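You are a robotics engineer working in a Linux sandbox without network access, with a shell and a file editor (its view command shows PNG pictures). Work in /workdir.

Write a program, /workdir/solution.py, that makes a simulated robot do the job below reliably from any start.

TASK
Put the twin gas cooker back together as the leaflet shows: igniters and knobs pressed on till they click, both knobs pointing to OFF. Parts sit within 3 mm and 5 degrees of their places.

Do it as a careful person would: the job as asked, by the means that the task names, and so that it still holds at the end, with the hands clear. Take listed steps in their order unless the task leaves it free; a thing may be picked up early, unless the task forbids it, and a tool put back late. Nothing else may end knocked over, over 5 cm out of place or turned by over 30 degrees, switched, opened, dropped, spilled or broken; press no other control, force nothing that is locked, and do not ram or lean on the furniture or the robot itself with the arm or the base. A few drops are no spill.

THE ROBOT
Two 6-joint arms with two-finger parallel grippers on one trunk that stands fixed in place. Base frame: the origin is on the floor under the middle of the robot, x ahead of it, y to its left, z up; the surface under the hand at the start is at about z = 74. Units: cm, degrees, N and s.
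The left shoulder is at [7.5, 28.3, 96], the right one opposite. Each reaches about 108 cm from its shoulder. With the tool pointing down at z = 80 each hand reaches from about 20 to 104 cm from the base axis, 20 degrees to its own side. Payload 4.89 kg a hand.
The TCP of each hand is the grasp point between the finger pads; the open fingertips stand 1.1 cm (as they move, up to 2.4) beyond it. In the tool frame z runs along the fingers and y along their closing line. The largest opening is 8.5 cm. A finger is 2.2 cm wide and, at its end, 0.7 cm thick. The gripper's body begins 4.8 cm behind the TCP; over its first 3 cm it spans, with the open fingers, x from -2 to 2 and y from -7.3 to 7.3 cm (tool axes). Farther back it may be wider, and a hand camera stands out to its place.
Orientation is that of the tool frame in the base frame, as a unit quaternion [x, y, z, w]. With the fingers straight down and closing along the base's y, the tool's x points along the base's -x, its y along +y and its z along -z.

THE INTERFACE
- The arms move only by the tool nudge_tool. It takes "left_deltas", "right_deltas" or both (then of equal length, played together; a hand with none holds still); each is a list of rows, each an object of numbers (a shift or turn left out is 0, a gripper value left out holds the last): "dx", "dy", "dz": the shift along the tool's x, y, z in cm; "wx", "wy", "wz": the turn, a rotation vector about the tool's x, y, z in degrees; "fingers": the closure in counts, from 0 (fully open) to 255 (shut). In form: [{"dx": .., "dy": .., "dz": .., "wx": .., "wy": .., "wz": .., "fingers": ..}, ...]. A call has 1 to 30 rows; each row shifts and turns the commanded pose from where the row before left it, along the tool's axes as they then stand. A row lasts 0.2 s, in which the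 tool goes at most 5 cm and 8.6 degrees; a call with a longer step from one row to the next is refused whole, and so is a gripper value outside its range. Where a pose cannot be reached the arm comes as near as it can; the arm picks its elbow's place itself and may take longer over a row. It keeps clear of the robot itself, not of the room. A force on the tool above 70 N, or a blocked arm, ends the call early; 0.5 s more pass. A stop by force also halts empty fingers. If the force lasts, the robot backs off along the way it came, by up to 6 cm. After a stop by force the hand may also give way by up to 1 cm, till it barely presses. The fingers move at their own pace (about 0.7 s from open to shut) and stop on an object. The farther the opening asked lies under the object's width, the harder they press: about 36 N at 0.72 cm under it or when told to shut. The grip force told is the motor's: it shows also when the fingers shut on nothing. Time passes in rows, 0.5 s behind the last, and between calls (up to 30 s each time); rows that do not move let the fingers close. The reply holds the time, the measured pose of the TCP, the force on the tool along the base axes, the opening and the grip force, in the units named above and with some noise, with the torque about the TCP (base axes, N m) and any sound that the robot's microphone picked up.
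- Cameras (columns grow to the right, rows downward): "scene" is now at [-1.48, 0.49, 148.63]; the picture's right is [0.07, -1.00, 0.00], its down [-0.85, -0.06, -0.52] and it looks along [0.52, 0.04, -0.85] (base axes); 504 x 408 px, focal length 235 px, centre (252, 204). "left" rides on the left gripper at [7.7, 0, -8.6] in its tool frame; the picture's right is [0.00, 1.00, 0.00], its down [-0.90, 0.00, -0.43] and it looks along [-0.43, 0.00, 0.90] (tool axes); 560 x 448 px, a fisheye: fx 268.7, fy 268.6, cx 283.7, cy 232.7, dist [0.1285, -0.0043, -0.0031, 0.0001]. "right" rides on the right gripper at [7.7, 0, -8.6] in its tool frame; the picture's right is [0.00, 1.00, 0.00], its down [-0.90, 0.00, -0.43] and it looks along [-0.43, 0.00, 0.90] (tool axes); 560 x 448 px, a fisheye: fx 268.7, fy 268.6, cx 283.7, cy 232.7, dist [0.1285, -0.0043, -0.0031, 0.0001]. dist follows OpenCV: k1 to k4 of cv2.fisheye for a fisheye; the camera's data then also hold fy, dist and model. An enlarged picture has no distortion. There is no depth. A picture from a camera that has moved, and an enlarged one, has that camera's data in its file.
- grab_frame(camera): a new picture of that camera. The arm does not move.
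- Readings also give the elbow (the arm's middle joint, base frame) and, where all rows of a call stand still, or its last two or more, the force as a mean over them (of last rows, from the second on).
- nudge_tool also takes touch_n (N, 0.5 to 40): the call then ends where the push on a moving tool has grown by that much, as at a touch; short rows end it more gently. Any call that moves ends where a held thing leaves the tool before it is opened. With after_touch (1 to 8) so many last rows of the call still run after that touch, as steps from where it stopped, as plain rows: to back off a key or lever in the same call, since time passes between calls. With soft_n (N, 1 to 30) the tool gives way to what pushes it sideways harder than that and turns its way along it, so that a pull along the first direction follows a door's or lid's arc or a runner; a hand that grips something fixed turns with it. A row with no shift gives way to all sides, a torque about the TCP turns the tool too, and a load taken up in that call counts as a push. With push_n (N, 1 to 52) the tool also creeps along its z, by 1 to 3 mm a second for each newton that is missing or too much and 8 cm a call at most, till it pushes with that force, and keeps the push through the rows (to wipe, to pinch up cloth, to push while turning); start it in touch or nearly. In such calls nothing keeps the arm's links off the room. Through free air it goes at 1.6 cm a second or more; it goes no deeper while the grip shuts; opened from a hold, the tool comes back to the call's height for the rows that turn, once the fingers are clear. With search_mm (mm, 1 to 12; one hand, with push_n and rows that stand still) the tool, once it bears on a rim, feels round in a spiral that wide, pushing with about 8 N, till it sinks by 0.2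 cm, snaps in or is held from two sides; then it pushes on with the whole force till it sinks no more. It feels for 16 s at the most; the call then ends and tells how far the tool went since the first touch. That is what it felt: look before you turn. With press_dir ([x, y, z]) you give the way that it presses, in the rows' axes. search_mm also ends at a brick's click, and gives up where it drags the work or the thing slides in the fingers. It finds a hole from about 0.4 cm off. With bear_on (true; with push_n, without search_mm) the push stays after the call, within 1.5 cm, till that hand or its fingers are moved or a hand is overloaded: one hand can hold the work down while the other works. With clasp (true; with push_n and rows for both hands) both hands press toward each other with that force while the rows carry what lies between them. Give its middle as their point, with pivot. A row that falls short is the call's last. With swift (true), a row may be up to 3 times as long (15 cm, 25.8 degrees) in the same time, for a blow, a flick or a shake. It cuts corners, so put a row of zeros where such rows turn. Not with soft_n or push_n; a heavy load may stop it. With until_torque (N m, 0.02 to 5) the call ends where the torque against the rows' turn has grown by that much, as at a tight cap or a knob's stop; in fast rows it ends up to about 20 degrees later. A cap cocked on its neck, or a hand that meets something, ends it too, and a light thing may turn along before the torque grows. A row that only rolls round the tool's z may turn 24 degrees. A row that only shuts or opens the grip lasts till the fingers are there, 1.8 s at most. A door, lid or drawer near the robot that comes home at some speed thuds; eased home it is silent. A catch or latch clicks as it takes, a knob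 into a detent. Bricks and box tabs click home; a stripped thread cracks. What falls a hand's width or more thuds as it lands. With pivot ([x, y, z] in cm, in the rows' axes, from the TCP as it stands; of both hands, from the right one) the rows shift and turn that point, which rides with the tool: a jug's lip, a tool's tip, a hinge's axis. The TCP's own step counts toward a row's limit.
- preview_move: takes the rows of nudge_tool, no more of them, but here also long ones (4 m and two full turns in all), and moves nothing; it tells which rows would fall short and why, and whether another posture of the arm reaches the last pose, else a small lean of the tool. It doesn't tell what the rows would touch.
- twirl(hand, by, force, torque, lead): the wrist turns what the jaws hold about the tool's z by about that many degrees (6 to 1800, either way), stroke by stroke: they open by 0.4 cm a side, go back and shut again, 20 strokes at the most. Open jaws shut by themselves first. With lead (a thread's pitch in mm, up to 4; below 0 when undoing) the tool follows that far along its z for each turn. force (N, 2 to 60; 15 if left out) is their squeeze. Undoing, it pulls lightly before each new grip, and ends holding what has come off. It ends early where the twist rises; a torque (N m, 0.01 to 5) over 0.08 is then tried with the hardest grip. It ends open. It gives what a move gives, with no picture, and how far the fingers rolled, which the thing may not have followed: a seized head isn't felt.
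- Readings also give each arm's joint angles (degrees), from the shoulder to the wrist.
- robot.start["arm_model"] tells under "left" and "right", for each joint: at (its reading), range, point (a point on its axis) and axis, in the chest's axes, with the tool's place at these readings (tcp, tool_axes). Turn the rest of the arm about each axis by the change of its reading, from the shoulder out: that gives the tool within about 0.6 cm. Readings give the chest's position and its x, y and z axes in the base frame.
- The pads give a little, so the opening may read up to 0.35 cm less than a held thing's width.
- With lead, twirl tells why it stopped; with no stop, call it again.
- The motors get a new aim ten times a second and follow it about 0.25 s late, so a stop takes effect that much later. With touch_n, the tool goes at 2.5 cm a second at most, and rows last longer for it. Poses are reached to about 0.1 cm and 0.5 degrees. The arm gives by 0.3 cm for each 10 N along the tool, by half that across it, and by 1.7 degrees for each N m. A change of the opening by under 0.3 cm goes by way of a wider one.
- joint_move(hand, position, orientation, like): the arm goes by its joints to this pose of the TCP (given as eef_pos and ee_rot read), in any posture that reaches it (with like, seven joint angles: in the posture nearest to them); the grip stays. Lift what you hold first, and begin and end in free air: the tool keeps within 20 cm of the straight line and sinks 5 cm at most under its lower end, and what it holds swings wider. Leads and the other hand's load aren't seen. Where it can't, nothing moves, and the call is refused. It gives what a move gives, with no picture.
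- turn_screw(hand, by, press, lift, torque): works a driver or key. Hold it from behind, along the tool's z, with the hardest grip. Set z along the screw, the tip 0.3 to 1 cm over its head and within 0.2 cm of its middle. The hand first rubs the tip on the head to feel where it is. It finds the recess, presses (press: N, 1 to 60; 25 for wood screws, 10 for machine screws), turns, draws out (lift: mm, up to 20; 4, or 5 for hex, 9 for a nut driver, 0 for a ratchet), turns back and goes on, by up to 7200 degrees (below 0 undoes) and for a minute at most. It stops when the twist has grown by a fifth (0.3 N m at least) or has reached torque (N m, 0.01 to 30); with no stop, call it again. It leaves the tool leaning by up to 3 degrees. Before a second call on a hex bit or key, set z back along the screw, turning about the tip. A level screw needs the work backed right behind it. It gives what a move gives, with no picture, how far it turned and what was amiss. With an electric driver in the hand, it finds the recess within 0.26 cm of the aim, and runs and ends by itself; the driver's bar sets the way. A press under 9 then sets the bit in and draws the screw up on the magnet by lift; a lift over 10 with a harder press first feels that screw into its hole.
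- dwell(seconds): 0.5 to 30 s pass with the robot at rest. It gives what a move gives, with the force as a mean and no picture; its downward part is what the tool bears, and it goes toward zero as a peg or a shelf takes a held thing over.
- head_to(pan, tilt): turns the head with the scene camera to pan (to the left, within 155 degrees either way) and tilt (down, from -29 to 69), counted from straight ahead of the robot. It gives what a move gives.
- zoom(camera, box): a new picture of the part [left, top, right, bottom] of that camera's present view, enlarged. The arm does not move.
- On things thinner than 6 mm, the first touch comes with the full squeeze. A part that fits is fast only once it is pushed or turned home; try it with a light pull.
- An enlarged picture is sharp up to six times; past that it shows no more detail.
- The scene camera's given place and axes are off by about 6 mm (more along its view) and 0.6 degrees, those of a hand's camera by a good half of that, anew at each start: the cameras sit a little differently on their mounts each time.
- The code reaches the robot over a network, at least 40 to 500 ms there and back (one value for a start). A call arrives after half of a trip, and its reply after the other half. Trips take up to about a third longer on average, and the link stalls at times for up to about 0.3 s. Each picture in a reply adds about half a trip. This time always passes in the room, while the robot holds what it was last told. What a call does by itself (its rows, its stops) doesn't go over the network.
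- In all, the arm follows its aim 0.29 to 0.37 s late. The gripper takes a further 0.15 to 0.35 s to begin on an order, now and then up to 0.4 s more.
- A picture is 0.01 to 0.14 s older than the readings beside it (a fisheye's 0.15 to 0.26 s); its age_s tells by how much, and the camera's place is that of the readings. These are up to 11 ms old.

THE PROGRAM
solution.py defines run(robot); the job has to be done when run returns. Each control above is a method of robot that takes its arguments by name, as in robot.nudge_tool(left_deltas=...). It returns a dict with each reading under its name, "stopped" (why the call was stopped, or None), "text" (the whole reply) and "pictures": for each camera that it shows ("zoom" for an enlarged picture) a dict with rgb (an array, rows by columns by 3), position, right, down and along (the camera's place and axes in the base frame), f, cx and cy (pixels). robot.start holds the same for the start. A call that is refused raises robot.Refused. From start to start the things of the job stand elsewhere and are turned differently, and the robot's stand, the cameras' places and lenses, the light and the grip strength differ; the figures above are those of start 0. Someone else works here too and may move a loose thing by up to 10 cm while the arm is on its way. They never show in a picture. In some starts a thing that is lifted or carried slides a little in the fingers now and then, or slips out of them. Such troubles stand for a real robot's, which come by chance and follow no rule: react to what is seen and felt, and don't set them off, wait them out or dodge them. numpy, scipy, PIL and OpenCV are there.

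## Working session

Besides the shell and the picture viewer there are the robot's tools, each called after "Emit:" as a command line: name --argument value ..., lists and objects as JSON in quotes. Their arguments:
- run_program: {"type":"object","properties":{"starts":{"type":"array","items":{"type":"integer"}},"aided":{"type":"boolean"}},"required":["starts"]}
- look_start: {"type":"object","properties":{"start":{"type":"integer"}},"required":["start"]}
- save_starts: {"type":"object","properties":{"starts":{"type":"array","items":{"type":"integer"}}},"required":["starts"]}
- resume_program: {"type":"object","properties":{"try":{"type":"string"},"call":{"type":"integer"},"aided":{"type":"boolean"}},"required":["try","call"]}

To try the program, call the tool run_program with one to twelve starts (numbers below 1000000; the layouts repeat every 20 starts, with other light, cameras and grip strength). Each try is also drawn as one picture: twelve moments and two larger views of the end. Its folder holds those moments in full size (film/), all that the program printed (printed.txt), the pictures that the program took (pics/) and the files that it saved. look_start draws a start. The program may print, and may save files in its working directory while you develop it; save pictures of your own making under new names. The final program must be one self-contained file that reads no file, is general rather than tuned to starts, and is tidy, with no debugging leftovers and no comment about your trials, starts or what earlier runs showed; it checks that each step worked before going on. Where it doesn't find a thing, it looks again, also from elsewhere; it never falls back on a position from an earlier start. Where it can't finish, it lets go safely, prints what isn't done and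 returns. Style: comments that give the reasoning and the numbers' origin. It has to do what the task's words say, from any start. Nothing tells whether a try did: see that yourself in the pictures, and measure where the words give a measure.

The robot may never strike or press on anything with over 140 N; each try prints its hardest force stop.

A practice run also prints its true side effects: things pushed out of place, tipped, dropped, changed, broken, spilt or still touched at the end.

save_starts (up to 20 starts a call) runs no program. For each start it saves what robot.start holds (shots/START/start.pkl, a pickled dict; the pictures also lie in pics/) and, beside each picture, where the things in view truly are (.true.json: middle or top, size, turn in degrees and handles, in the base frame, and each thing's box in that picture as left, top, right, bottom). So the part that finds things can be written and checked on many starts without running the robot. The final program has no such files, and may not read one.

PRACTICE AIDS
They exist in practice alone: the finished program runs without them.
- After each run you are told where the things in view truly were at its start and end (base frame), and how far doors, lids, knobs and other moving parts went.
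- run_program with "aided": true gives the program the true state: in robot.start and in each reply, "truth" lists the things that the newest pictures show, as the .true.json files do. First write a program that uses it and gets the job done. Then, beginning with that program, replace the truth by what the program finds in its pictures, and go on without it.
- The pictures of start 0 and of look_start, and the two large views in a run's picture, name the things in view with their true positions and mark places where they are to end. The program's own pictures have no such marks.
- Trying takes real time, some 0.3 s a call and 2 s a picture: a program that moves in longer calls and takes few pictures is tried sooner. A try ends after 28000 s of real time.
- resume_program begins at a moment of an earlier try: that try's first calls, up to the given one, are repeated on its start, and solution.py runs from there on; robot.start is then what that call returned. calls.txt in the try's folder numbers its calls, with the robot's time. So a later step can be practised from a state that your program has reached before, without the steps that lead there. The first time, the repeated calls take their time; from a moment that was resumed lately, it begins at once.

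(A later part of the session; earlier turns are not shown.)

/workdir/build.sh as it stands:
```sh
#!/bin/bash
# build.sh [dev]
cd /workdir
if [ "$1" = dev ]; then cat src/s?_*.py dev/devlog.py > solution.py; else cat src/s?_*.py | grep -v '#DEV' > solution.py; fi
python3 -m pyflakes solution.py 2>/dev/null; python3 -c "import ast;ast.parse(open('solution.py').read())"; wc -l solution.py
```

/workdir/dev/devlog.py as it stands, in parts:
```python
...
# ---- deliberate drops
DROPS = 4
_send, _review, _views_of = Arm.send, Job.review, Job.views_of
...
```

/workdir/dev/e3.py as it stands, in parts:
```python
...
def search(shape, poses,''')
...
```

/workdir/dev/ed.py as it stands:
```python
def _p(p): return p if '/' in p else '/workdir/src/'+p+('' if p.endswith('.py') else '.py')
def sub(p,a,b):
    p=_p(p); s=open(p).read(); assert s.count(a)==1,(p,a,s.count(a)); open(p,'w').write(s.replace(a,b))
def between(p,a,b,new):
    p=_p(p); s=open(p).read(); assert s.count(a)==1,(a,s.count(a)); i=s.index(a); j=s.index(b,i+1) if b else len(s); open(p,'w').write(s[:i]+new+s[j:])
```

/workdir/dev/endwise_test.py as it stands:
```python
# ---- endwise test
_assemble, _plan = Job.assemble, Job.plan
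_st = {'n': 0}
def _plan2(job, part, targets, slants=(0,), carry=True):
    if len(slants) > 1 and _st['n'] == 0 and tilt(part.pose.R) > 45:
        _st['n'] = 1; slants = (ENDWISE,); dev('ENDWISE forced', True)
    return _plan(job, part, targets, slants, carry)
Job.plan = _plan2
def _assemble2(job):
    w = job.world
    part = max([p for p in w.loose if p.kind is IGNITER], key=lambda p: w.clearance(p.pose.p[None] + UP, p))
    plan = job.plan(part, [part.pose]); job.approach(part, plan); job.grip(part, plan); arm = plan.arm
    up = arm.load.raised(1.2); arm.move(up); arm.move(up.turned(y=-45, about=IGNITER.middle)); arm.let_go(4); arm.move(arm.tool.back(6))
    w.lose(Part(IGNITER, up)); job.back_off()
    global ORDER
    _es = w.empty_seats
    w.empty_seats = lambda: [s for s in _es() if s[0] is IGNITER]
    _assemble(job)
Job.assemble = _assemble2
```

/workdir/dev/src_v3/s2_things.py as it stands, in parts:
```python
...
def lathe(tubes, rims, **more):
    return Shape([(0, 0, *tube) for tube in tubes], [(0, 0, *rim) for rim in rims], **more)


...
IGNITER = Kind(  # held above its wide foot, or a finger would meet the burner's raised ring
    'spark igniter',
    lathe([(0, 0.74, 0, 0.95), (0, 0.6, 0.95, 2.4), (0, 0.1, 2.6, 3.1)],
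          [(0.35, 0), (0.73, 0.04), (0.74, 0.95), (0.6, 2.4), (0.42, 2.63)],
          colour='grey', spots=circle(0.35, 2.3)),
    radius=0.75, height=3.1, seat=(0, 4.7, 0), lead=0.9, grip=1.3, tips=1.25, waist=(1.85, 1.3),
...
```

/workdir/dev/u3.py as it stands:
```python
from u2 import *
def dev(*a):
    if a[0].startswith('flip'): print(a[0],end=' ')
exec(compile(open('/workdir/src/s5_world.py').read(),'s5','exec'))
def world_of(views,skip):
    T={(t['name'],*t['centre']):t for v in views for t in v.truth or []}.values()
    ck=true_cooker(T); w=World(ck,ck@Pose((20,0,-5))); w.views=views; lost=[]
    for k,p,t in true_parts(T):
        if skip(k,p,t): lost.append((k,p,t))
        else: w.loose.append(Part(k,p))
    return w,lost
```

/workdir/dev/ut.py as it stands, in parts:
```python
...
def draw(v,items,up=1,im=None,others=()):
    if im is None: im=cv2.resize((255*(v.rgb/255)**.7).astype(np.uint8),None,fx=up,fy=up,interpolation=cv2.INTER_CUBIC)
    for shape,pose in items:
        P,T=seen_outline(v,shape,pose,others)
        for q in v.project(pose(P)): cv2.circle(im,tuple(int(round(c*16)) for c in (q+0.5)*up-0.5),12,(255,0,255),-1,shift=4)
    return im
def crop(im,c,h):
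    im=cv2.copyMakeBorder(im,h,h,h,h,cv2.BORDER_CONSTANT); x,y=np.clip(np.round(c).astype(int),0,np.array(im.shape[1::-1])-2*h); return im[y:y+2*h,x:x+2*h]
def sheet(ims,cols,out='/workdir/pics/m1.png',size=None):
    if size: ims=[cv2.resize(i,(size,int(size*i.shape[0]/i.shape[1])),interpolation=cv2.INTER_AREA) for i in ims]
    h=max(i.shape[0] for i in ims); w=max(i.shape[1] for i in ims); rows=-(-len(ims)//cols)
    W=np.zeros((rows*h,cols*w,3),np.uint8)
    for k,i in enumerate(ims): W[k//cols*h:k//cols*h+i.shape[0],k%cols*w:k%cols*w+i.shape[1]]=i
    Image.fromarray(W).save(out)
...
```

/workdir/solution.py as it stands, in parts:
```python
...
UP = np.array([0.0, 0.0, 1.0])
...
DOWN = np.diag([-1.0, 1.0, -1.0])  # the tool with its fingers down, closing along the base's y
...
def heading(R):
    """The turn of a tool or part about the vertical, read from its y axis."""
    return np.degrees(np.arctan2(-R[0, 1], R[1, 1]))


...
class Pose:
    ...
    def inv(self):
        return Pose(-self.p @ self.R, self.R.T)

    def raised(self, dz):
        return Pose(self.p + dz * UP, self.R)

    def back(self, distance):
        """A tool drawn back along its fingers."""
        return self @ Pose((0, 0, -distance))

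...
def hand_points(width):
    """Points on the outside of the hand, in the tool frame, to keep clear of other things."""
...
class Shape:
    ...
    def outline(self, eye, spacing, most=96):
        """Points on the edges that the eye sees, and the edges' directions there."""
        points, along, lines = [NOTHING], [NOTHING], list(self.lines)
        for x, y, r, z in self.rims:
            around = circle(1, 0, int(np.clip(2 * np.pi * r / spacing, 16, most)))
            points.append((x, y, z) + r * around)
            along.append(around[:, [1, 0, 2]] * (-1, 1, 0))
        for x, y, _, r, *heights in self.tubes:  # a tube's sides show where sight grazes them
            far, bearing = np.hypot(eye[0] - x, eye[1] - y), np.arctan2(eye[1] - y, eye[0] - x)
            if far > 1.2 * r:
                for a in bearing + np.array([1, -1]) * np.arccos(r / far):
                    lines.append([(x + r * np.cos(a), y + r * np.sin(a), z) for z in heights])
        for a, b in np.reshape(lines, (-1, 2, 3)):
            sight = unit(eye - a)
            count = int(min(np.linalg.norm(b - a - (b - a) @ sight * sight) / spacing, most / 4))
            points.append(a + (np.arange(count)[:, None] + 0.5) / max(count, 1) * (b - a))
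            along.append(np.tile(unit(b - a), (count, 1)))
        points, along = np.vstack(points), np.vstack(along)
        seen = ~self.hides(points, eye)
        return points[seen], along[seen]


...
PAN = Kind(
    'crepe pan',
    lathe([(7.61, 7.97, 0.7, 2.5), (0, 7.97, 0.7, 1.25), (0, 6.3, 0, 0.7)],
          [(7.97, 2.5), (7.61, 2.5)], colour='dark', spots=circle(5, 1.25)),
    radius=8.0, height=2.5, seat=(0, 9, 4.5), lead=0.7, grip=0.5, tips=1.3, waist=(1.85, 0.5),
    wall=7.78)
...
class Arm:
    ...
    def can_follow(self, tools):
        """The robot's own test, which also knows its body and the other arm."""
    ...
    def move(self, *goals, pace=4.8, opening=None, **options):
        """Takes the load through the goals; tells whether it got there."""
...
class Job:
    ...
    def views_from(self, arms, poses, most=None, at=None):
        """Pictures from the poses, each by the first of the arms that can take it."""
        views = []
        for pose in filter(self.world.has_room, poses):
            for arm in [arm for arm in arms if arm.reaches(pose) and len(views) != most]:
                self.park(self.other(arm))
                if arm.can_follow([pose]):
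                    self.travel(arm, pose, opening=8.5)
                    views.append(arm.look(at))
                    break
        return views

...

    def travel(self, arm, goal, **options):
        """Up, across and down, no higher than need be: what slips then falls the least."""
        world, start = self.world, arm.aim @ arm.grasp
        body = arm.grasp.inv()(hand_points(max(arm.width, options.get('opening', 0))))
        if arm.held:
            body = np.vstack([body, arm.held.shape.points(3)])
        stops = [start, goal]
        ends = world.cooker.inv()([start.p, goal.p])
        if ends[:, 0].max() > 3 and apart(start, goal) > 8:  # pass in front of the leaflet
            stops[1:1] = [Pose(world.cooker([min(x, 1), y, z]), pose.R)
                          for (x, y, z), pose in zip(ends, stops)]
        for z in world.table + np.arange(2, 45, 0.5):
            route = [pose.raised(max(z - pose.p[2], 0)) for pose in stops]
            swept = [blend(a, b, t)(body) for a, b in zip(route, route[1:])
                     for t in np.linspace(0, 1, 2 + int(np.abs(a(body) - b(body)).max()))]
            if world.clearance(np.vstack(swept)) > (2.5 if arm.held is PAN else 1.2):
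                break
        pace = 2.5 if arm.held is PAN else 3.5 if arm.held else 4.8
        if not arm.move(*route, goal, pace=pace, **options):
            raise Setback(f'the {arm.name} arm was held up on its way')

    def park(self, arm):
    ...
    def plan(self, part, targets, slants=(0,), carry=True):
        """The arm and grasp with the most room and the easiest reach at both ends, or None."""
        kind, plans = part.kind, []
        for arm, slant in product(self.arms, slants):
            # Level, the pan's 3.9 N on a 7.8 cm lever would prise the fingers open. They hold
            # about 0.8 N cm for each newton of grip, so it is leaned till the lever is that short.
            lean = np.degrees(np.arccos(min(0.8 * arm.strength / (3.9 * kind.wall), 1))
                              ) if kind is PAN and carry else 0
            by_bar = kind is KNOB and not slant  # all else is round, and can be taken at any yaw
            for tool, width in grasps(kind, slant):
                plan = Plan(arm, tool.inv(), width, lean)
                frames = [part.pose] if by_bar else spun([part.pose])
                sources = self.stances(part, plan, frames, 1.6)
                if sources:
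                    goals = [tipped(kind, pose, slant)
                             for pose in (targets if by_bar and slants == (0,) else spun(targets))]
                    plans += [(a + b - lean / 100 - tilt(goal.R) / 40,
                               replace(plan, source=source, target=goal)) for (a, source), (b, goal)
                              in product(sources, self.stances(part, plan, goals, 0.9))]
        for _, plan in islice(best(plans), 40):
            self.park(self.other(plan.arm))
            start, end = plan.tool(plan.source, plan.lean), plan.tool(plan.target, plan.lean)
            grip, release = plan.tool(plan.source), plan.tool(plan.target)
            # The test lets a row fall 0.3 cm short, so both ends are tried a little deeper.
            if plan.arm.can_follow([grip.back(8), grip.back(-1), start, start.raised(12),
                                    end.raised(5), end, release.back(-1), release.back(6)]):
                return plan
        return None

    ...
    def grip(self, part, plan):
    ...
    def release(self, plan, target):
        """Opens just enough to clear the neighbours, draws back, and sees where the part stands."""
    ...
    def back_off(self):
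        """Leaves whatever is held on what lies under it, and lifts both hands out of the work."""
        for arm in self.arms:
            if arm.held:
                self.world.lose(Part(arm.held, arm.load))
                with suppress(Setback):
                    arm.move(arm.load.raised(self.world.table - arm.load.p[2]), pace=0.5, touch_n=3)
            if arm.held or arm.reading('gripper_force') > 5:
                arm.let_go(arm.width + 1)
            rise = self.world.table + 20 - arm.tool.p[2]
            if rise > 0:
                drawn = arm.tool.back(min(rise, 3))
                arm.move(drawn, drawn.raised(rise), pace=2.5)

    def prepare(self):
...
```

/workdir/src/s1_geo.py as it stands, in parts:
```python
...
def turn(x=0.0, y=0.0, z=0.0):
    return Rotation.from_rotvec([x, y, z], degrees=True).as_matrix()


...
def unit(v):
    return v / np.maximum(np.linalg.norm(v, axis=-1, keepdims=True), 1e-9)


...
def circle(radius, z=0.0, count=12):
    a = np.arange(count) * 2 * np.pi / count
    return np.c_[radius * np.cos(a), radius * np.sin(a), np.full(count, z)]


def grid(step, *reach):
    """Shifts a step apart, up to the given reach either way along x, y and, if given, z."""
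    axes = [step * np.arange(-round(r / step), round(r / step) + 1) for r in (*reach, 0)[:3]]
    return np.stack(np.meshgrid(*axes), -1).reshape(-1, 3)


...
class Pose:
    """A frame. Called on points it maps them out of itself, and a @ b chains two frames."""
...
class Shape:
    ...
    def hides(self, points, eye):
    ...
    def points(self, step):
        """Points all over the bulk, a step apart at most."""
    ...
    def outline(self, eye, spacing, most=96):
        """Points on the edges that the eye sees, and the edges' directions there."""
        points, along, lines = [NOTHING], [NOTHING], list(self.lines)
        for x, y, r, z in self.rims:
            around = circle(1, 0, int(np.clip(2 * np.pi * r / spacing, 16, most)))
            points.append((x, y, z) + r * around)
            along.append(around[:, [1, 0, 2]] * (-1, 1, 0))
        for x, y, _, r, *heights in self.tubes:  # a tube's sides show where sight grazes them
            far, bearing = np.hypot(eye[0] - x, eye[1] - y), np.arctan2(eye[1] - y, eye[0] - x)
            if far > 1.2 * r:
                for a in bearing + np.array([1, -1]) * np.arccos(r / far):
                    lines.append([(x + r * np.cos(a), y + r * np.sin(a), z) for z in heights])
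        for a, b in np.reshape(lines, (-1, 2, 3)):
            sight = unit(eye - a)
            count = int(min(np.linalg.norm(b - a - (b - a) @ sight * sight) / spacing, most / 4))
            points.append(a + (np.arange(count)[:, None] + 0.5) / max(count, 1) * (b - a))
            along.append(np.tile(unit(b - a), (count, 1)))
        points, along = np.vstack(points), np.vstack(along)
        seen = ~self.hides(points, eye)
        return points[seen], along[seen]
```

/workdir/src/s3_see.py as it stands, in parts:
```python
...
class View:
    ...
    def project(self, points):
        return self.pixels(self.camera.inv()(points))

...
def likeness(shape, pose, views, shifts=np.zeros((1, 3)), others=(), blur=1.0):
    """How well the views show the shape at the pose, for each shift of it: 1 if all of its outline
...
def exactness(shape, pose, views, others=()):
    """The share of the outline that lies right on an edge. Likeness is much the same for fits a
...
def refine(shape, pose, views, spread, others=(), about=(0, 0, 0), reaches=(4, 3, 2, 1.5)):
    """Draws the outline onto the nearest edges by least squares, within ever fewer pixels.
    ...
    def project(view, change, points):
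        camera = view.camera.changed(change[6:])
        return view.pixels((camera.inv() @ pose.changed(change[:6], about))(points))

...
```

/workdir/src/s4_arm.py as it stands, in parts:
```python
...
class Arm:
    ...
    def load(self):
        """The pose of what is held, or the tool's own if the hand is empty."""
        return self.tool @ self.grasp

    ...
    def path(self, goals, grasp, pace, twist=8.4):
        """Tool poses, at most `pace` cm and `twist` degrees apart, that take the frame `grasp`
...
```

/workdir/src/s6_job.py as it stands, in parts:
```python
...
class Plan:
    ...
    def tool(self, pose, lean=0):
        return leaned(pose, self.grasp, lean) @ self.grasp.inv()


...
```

View /tmp/m.png

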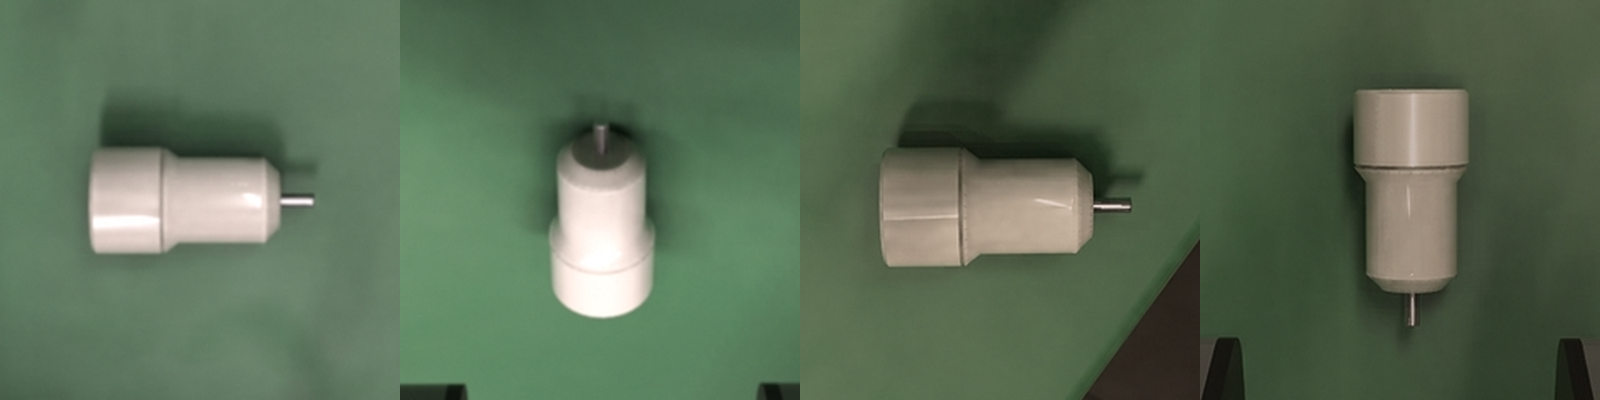

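```bash
cd /workdir/dev; cat u2.py; cat > t46.py <<'EOF'
from u3 import *
from PIL import Image
import glob
fs=sorted(glob.glob('/workdir/runs/028_start613/*approach*.png'))[1:3]+sorted(glob.glob('/workdir/runs/028_start612/*approach*.png'))[1:3]
EOF
```

```text
import json,glob,os,sys,time,pickle
from PIL import Image
for _f in ('s1_geo','s2_things','s3_see'): exec(compile(open('/workdir/src/'+_f+'.py').read(),_f,'exec'))
cal=pickle.load(open('/workdir/dev/cal3.pkl','rb'))
def load(name,hand=None,mounts=None,width=8.5):
    name=name[:-4] if name.endswith('.png') else name
    p=json.load(open(name+'.json')); p['rgb']=np.array(Image.open(name+'.png').convert('RGB'))
    hand=p.get('hand',hand)
    if hand=='scene':
        v=View(p,Pose(p['position'],np.array([p['right'],p['down'],p['along']]).T))
    else:
        tool=Pose(p[hand+'_pos'],Rotation.from_quat(p[hand+'_rot']).as_matrix())
        v=View(p,(tool@LENS).changed(np.array(p['mount']) if 'mount' in p else np.array(mounts[hand]) if mounts else np.zeros(6)),tool,p.get('width',width))
    v.truth=p.get('truth'); v.raw=p; v.hand=hand; v.name=name
    return v
def true_cooker(T):
    b=[t for t in T if t['name']=='cooker body'][0]; R=turn(z=b['yaw']+90)
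    return Pose(np.array([*b['centre'][:2],79])+R@(2,0,0),R)
def true_parts(T):
    return [(k,Pose([*t['centre'][:2],t['centre'][2]-k.height/2 if t['tilt']>1 else t['foot_top_z'][0]],turn(z=t['yaw']+90)),t) for t in T for k in ORDER if k.name==t['name']]
def draw(v,items,up=1,others=()):
    im=cv2.resize((255*(v.rgb/255)**.7).astype(np.uint8),None,fx=up,fy=up,interpolation=cv2.INTER_CUBIC)
    for shape,pose in items:
        P,T,_=v.outline(shape,pose,others)
        for q in v.project(pose(P)): cv2.circle(im,tuple(int(round(c*16)) for c in (q+0.5)*up-0.5),14,(255,0,255),-1,shift=4)
    return im
def crop(im,c,h):
    im=cv2.copyMakeBorder(im,h,h,h,h,cv2.BORDER_CONSTANT); x,y=np.clip(np.round(c).astype(int),0,np.array(im.shape[1::-1])-2*h); return im[y:y+2*h,x:x+2*h]
def sheet(ims,cols,out='/workdir/pics/m1.png',size=None):
    if size: ims=[cv2.resize(i,(size,int(size*i.shape[0]/i.shape[1])),interpolation=cv2.INTER_AREA) for i in ims]
    h=max(i.shape[0] for i in ims); w=max(i.shape[1] for i in ims); rows=-(-len(ims)//cols)
    W=np.zeros((rows*h,cols*w,3),np.uint8)
    for k,i in enumerate(ims): W[k//cols*h:k//cols*h+i.shape[0],k%cols*w:k%cols*w+i.shape[1]]=i
    Image.fromarray(W).save(out)
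np.set_printoptions(precision=2,suppress=True,linewidth=200)
```

```bash
cd /workdir/dev; cat > t46.py <<'EOF'
from u3 import *
fs=sorted(glob.glob('/workdir/runs/028_start613/*approach*.png'))+sorted(glob.glob('/workdir/runs/028_start612/*approach*.png'))
fs+=sorted(glob.glob('/workdir/runs/028_start613/*views_of*.png'))[:3]+sorted(glob.glob('/workdir/runs/028_start612/*views_of*.png'))[:3]
V=[load(f) for f in fs]
shapes={'old':IGNITER.shape,
 'A':lathe([(0, 0.74, 0, 0.95), (0, 0.6, 0.95, 2.4), (0,.42,2.4,2.63),(0, 0.08, 2.63, 3.1)],[(0.35, 0), (0.73, 0.04), (0.74, 0.95), (0.6, 2.4), (0.42, 2.63)],colour='grey', spots=circle(0.35, 2.3)),
 'B':lathe([(0, 0.74, 0, 0.95), (0, 0.6, 0.95, 2.4), (0,.42,2.4,2.63),(0, 0.08, 2.63, 3.1)],[(0.73, 0.04), (0.74, 0.95), (0.6, 2.4), (0.42, 2.63)],colour='grey', spots=circle(0.35, 2.3)),
}
ims=[]
for v in V:
    ts=[t for t in v.truth if t['name']=='spark igniter']; t=min(ts,key=lambda t:np.linalg.norm(np.array(t['centre'])-v.tool.p))
    c=np.array(t['centre']); line=os.path.basename(v.name)+' tilt %d '%t['tilt']
    for n,s in shapes.items():
        Rs=[np.eye(3)] if t['tilt']<5 else [turn(z=a)@turn(x=96) for a in range(0,360,6)]
        r=search(s,[Pose(c-R@IGNITER.middle,R) for R in Rs],[v],grid(.05,.2,.2),blur=1.5)[0][1]
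        r=refine(s,r,[v],(.1,.1,.1,2,2),about=IGNITER.middle)[0]
        line+=' %s %.2f/%.2f'%(n,likeness(s,r,[v])[0],exactness(s,r,[v]))
        if n=='old' and t['tilt']>5 and len(ims)<4: ims.append(crop(draw(v,[(s,r)],2),2*v.project(c),200))
    print(line)
sheet(ims,4)
EOF
python3 t46.py
```

```text
019_approach_ tilt 0  old 0.87/0.59 A 0.87/0.57 B 0.87/0.57
027_approach_ tilt 96  old 0.41/0.33 A 0.39/0.30 B 0.45/0.48
035_approach_ tilt 96  old 0.51/0.54 A 0.48/0.51 B 0.48/0.51
043_approach_ tilt 0  old 0.81/0.53 A 0.80/0.52 B 0.80/0.52
047_approach_ tilt 0  old 0.81/0.59 A 0.81/0.57 B 0.81/0.57
019_approach_ tilt 0  old 0.86/0.61 A 0.83/0.60 B 0.83/0.60
027_approach_ tilt 96  old 0.46/0.25 A 0.43/0.27 B 0.44/0.25
035_approach_ tilt 96  old 0.57/0.40 A 0.58/0.45 B 0.55/0.43
043_approach_ tilt 0  old 0.80/0.59 A 0.79/0.57 B 0.79/0.57
047_approach_ tilt 0  old 0.78/0.57 A 0.78/0.55 B 0.78/0.55
024_views_of_ tilt 96  old 0.54/0.43 A 0.55/0.45 B 0.53/0.44
025_views_of_ tilt 96  old 0.63/0.54 A 0.59/0.54 B 0.59/0.54
026_views_of_ tilt 96  old 0.53/0.47 A 0.51/0.46 B 0.51/0.46
024_views_of_ tilt 96  old 0.59/0.46 A 0.58/0.46 B 0.57/0.48
025_views_of_ tilt 96  old 0.67/0.58 A 0.62/0.57 B 0.62/0.57
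026_views_of_ tilt 96  old 0.61/0.53 A 0.59/0.55 B 0.59/0.55
```

View /workdir/pics/m1.png

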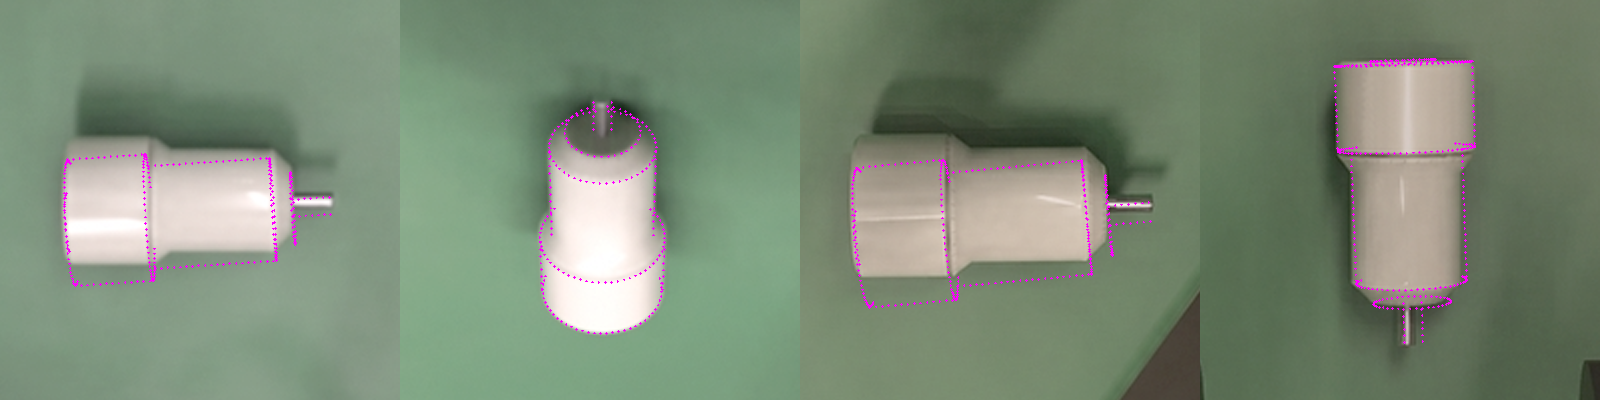

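```bash
cd /workdir/dev; python3 - <<'EOF'
from ed import *
sub('s1_geo',"""        seen = ~self.hides(points, eye)
        return points[seen], along[seen]
""","""        # Seen end on, a piece of an edge has no length in the picture.
        seen = ~self.hides(points, eye) & (np.abs(np.sum(along * unit(points - eye), 1)) < 0.88)
        return points[seen], along[seen]
""")
s=open('t46.py').read()
i=s.index(" 'A':"); j=s.index("}\nims")
s=s[:i]+""" 'A':lathe([(0, 0.73, 0, 0.95), (0, 0.575, 0.95, 2.4),(0, 0.07, 2.6, 3.1)],[(0.35, 0), (0.73, 0.04), (0.74, 0.95), (0.6, 2.4), (0.42, 2.63)],colour='grey', spots=circle(0.35, 2.3)),
 'B':lathe([(0, 0.73, 0, 0.95), (0, 0.575, 0.95, 2.4),(0, 0.07, 2.6, 3.1)],[(0.35, 0), (0.72, 0.02), (0.73, 0.97), (0.58, 2.42), (0.42, 2.6)],colour='grey', spots=circle(0.35, 2.3)),
 'C':lathe([(0, 0.73, 0, 0.95), (0, 0.59, 0.95, 2.4),(0, 0.08, 2.6, 3.1)],[(0.35, 0), (0.72, 0.0), (0.73, 1.0), (0.59, 2.4), (0.42, 2.6)],colour='grey', spots=circle(0.35, 2.3)),
"""+s[j:]
s=s.replace("n=='old' and","n=='B' and")
open('t46.py','w').write(s)
EOF
python3 t46.py
```

```text
019_approach_ tilt 0  old 0.89/0.58 A 0.88/0.57 B 0.85/0.45 C 0.88/0.57
027_approach_ tilt 96  old 0.68/0.58 A 0.74/0.59 B 0.76/0.65 C 0.69/0.60
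035_approach_ tilt 96  old 0.51/0.54 A 0.51/0.52 B 0.48/0.45 C 0.47/0.55
043_approach_ tilt 0  old 0.88/0.56 A 0.82/0.55 B 0.83/0.48 C 0.85/0.47
047_approach_ tilt 0  old 0.84/0.56 A 0.83/0.55 B 0.81/0.48 C 0.81/0.58
019_approach_ tilt 0  old 0.87/0.61 A 0.84/0.60 B 0.83/0.45 C 0.85/0.50
027_approach_ tilt 96  old 0.61/0.32 A 0.62/0.28 B 0.74/0.62 C 0.74/0.61
035_approach_ tilt 96  old 0.80/0.46 A 0.81/0.53 B 0.79/0.65 C 0.80/0.69
043_approach_ tilt 0  old 0.83/0.59 A 0.81/0.57 B 0.81/0.46 C 0.83/0.56
047_approach_ tilt 0  old 0.80/0.57 A 0.81/0.57 B 0.77/0.46 C 0.80/0.53
024_views_of_ tilt 96  old 0.77/0.47 A 0.74/0.58 B 0.75/0.65 C 0.72/0.69
025_views_of_ tilt 96  old 0.67/0.57 A 0.66/0.55 B 0.69/0.51 C 0.76/0.69
026_views_of_ tilt 96  old 0.67/0.53 A 0.74/0.60 B 0.72/0.49 C 0.65/0.53
024_views_of_ tilt 96  old 0.74/0.52 A 0.76/0.53 B 0.75/0.57 C 0.68/0.54
025_views_of_ tilt 96  old 0.70/0.60 A 0.70/0.57 B 0.72/0.58 C 0.77/0.67
026_views_of_ tilt 96  old 0.68/0.55 A 0.70/0.57 B 0.69/0.58 C 0.71/0.66
```

View /workdir/pics/m1.png

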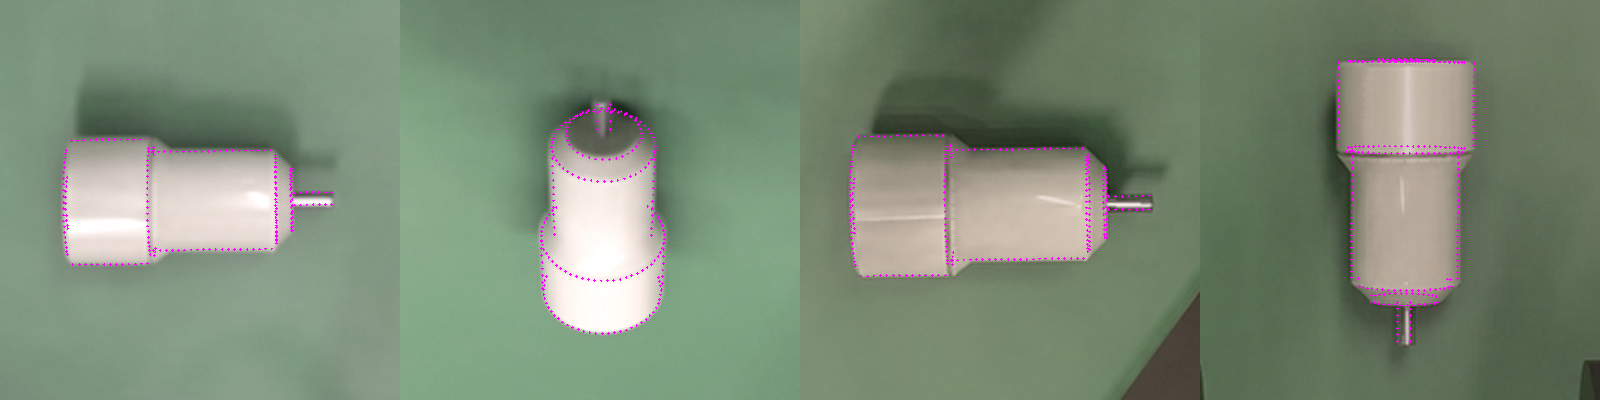

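```bash
cd /workdir/dev; python3 - <<'EOF'
from ed import *
sub('s1_geo',"""        # Seen end on, a piece of an edge has no length in the picture.
        seen = ~self.hides(points, eye) & (np.abs(np.sum(along * unit(points - eye), 1)) < 0.88)
""","""        seen = ~self.hides(points, eye)
""")
sub('s1_geo',"""            points.append((x, y, z) + r * around)
            along.append(around[:, [1, 0, 2]] * (-1, 1, 0))
""","""            ways = around[:, [1, 0, 2]] * (-1, 1, 0)
            broad = np.abs(ways @ unit(eye - (x, y, z))) < 0.88  # seen end on, it has no length
            points.append((x, y, z) + r * around[broad])
            along.append(ways[broad])
""")
# route/travel split
sub('s6_job','''    def travel(self, arm, goal, **options):
        """Up, across and down, no higher than need be: what slips then falls the least."""
        world, start = self.world, arm.aim @ arm.grasp
        body = arm.grasp.inv()(hand_points(max(arm.width, options.get('opening', 0))))
''','''    def route(self, arm, goal, opening):
        """Up, across and down, no higher than need be: what slips then falls the least."""
        world, start = self.world, arm.aim @ arm.grasp
        body = arm.grasp.inv()(hand_points(max(arm.width, opening or 0)))
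''')
sub('s6_job','''                break
        pace = 2.5 if arm.held is PAN else 3.5 if arm.held else 4.8
        if not arm.move(*route, goal, pace=pace, **options):
''','''                break
        return [*route, goal]

    def travel(self, arm, goal, opening=None):
        pace = 2.5 if arm.held is PAN else 3.5 if arm.held else 4.8
        if not arm.move(*self.route(arm, goal, opening), pace=pace, opening=opening):
''')
sub('s6_job','''                if arm.can_follow([pose]):
''','''                if arm.can_follow(self.route(arm, pose, 8.5)):
''')
sub('s6_job','''                arm.move(drawn, drawn.raised(rise), pace=2.5)
''','''                if not arm.move(drawn, drawn.raised(rise), pace=2.5):
                    # A leaning hand may have its wrist against the robot, so it comes upright.
                    arm.move(Pose(drawn.p + rise * UP, turn(z=heading(drawn.R)) @ DOWN), pace=2.5)
''')
sub('s6_job','''            if plan.arm.can_follow([grip.back(8), grip.back(-1), start, start.raised(12),
                                    end.raised(5), end, release.back(-1), release.back(6)]):
''','''            if plan.arm.can_follow([grip.back(8), grip.back(-1), start, start.raised(12),
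                                    end.raised(5), end, release.back(-1), release.back(6),
                                    release.back(6).raised(8)]):
''')
EOF
python3 t46.py | cut -c1-60; cd ..; grep -n "travel(" src/*.py | cut -c1-150; ./build.sh dev; sed -i 's/^DROPS = 4/DROPS = 0/' solution.py; cat dev/endwise_test.py >> solution.py
```

```text
019_approach_ tilt 0  old 0.87/0.59 A 0.88/0.55 B 0.84/0.44 
027_approach_ tilt 96  old 0.72/0.59 A 0.73/0.59 B 0.75/0.65
035_approach_ tilt 96  old 0.51/0.54 A 0.51/0.52 B 0.48/0.45
043_approach_ tilt 0  old 0.81/0.53 A 0.82/0.53 B 0.79/0.47 
047_approach_ tilt 0  old 0.81/0.59 A 0.83/0.55 B 0.81/0.49 
019_approach_ tilt 0  old 0.86/0.61 A 0.83/0.56 B 0.80/0.43 
027_approach_ tilt 96  old 0.57/0.31 A 0.60/0.29 B 0.69/0.38
035_approach_ tilt 96  old 0.80/0.47 A 0.82/0.54 B 0.79/0.66
043_approach_ tilt 0  old 0.80/0.59 A 0.79/0.55 B 0.79/0.42 
047_approach_ tilt 0  old 0.78/0.57 A 0.79/0.54 B 0.77/0.47 
024_views_of_ tilt 96  old 0.72/0.56 A 0.80/0.50 B 0.76/0.65
025_views_of_ tilt 96  old 0.65/0.57 A 0.67/0.55 B 0.68/0.51
026_views_of_ tilt 96  old 0.70/0.54 A 0.76/0.60 B 0.72/0.50
024_views_of_ tilt 96  old 0.74/0.52 A 0.74/0.53 B 0.78/0.59
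025_views_of_ tilt 96  old 0.69/0.60 A 0.68/0.58 B 0.71/0.56
026_views_of_ tilt 96  old 0.67/0.55 A 0.70/0.57 B 0.68/0.58
src/s6_job.py:124:                    self.travel(arm, pose, opening=8.5)
src/s6_job.py:281:    def travel(self, arm, goal, opening=None):
src/s6_job.py:290:            self.travel(arm, goal)
src/s6_job.py:356:        self.travel(arm, plan.tool(plan.source).back(hover(kind)), opening=plan.width + 1.6)
src/s6_job.py:464:        self.travel(arm, leaned(target, arm.grasp, plan.lean, True).raised(arm.held.lead + 2))
src/s6_job.py:505:            self.travel(arm, over)
1822 solution.py
```

Emit:
run_program --starts '[613,616]' --aided true

```text
start 613: the program ran to its end; ended at 574 s after 218 calls; force stops 0; side effects: none; picture: runs/029_start613/film.png
truly, at the start (base frame, cm): cooker body middle [52.5, 4.4, 77.2], turned -90.0 degrees; burner base middle [41.3, 28.3, 75.2], turned 161.0 degrees; flame ring middle [32.9, 33.4, 74.8], turned -158.0 degrees; burner cap middle [50.6, 29.2, 74.6], turned -146.0 degrees; wind guard middle [40.1, 49.2, 76.6], turned -30.0 degrees; crepe pan middle [64.8, 46.2, 75.2], turned -120.0 degrees; burner base middle [31.9, -11.9, 75.2], turned 87.0 degrees; flame ring middle [63.7, -27.1, 74.8], turned -170.0 degrees; burner cap middle [41.5, -21.1, 74.6], turned -179.0 degrees; wind guard middle [59.6, -44.7, 76.6], turned -1.0 degrees; crepe pan middle [37.4, -36.4, 75.2], turned 79.0 degrees; spark igniter middle [34.1, 19.7, 75.5], turned -125.0 degrees; gas knob middle [31.0, 9.1, 75.3], turned -160.0 degrees; spark igniter middle [50.5, -20.0, 75.5], turned -67.0 degrees; gas knob middle [29.2, -1.8, 75.3], turned 115.0 degrees; leaflet middle [77.9, 5.0, 87.3], turned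 -90.0 degrees
truly, at the end (base frame, cm): cooker body middle [52.5, 4.4, 77.2], turned -90.0 degrees; burner base middle [41.3, 28.3, 75.2], turned 161.0 degrees; flame ring middle [32.9, 33.4, 74.8], turned -158.0 degrees; burner cap middle [50.6, 29.2, 74.6], turned -146.0 degrees; wind guard middle [40.1, 49.2, 76.6], turned -30.0 degrees; crepe pan middle [64.8, 46.2, 75.2], turned -120.0 degrees; burner base middle [31.9, -11.9, 75.2], turned 87.0 degrees; flame ring middle [63.7, -27.1, 74.8], turned -170.0 degrees; burner cap middle [41.5, -21.1, 74.6], turned -179.0 degrees; wind guard middle [59.6, -44.7, 76.6], turned -1.0 degrees; crepe pan middle [37.4, -36.4, 75.2], turned 79.0 degrees; spark igniter middle [54.5, 9.1, 80.6], turned -125.0 degrees; gas knob middle [31.0, 9.1, 75.3], turned -160.0 degrees; spark igniter middle [54.5, -0.3, 80.6], turned 168.0 degrees; gas knob middle [29.2, -1.8, 75.3], turned 115.0 degrees
grip [19.2, 17.8]
sighted spark igniter 0.34 [ 49.9 -19.8  74.6] err [ 0.73  0.37 -0.07] tilt 87.7/96 z [73.5, 75.9]
inspected spark igniter 0.73 n=3 [ 49.2 -20.1  74.7] err [0.02 0.06 0.01] tilt 96.5/96 z [73.5, 75.9]
ENDWISE forced
RESTAND spark igniter right tilt 97->90 tool 7->0 to [ 55. -28.  75.]
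Looking again: the spark igniter has been moved but is not upright yet.
sighted spark igniter 0.46 [ 54.8 -26.9  75.2] err [ 0.09 -0.8   0.52] tilt 99.5/96 z [73.5, 75.9]
inspected spark igniter 0.73 n=3 [ 54.7 -26.1  74.7] err [ 0.04 -0.   -0.01] tilt 97.2/96 z [73.5, 75.9]
RESTAND spark igniter right tilt 97->22 tool 27->48 to [ 51. -20.  74.]
Looking again: the spark igniter has been moved but is not upright yet.
sighted spark igniter 0.72 [ 50.8 -19.5  75.6] err [-0.    0.01  0.05] tilt 0.0/0 z [74.0, 77.1]
inspected spark igniter 0.79 n=3 [ 50.8 -19.5  75.6] err [0.01 0.03 0.05] tilt 0.0/0 z [74.0, 77.1]
The cooker is together.

start 616: the program ran to its end; ended at 556 s after 221 calls; force stops 0; side effects: none; picture: runs/029_start616/film.png
truly, at the start (base frame, cm): cooker body middle [52.5, 0.0, 77.2], turned -90.0 degrees; burner base middle [42.4, 32.7, 75.2], turned -106.0 degrees; flame ring middle [52.3, 27.8, 74.8], turned -69.0 degrees; burner cap middle [67.9, 27.5, 74.6], turned 67.0 degrees; wind guard middle [41.0, 47.0, 76.6], turned -16.0 degrees; crepe pan middle [62.3, 44.9, 75.2], turned 48.0 degrees; burner base middle [34.0, -10.8, 75.2], turned -102.0 degrees; flame ring middle [58.6, -23.9, 74.8], turned 21.0 degrees; burner cap middle [35.3, -25.3, 74.6], turned -107.0 degrees; wind guard middle [63.2, -39.4, 76.6], turned -29.0 degrees; crepe pan middle [33.9, -45.6, 75.2], turned -123.0 degrees; spark igniter middle [47.4, -24.9, 75.5], turned 108.0 degrees; gas knob middle [31.7, 7.7, 75.3], turned 22.0 degrees; spark igniter middle [34.3, 14.9, 75.5], turned -50.0 degrees; gas knob middle [34.1, -1.0, 75.3], turned 103.0 degrees; leaflet middle [76.8, -0.9, 87.3], turned -90.0 degrees
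truly, at the end (base frame, cm): cooker body middle [52.5, 0.0, 77.2], turned -90.0 degrees; burner base middle [42.4, 32.7, 75.2], turned -106.0 degrees; flame ring middle [52.3, 27.8, 74.8], turned -69.0 degrees; burner cap middle [67.9, 27.5, 74.6], turned 67.0 degrees; wind guard middle [41.0, 47.0, 76.6], turned -16.0 degrees; crepe pan middle [62.3, 44.9, 75.2], turned 48.0 degrees; burner base middle [34.0, -10.8, 75.2], turned -102.0 degrees; flame ring middle [58.6, -23.9, 74.8], turned 21.0 degrees; burner cap middle [35.3, -25.3, 74.6], turned -107.0 degrees; wind guard middle [63.2, -39.4, 76.6], turned -29.0 degrees; crepe pan middle [33.9, -45.6, 75.2], turned -123.0 degrees; spark igniter middle [54.5, -4.7, 80.6], turned -56.0 degrees; gas knob middle [31.7, 7.7, 75.3], turned 22.0 degrees; spark igniter middle [54.5, 4.7, 80.6], turned -66.0 degrees; gas knob middle [34.1, -1.0, 75.3], turned 103.0 degrees
grip [15.6, 14.9]
sighted spark igniter 0.33 [ 46.3 -24.8  75.2] err [ 0.77 -0.33  0.5 ] tilt 100.0/96 z [73.6, 75.7]
inspected spark igniter 0.68 n=3 [ 45.6 -24.5  74.7] err [0.05 0.02 0.02] tilt 97.4/96 z [73.6, 75.7]
ENDWISE forced
RESTAND spark igniter right tilt 97->90 tool 9->0 to [ 51. -29.  75.]
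Looking again: the spark igniter has been moved but is not upright yet.
sighted spark igniter 0.42 [ 51.4 -27.5  74.6] err [ 0.29 -0.32 -0.11] tilt 100.1/96 z [73.6, 75.7]
inspected spark igniter 0.76 n=3 [ 51.1 -27.2  74.7] err [-0.04  0.01  0.02] tilt 98.6/96 z [73.6, 75.7]
RESTAND spark igniter right tilt 99->22 tool 29->48 to [ 51. -37.  74.]
Looking again: the spark igniter has been moved but is not upright yet.
sighted spark igniter 0.69 [ 51.1 -36.7  75.6] err [-0.01  0.02  0.06] tilt 0.0/0 z [74.0, 77.1]
inspected spark igniter 0.79 n=3 [ 51.1 -36.7  75.6] err [-0.02  0.02  0.06] tilt 0.0/0 z [74.0, 77.1]
The cooker is together.
```

```bash
cd /workdir; cp -r src dev/src_v4; ./build.sh; awk 'length>100 {print FILENAME": "FNR": "length}' solution.py; ./build.sh dev; sed -i 's/^DROPS = 4/DROPS = 0/' solution.py
```

```text
1721 solution.py
1822 solution.py
```

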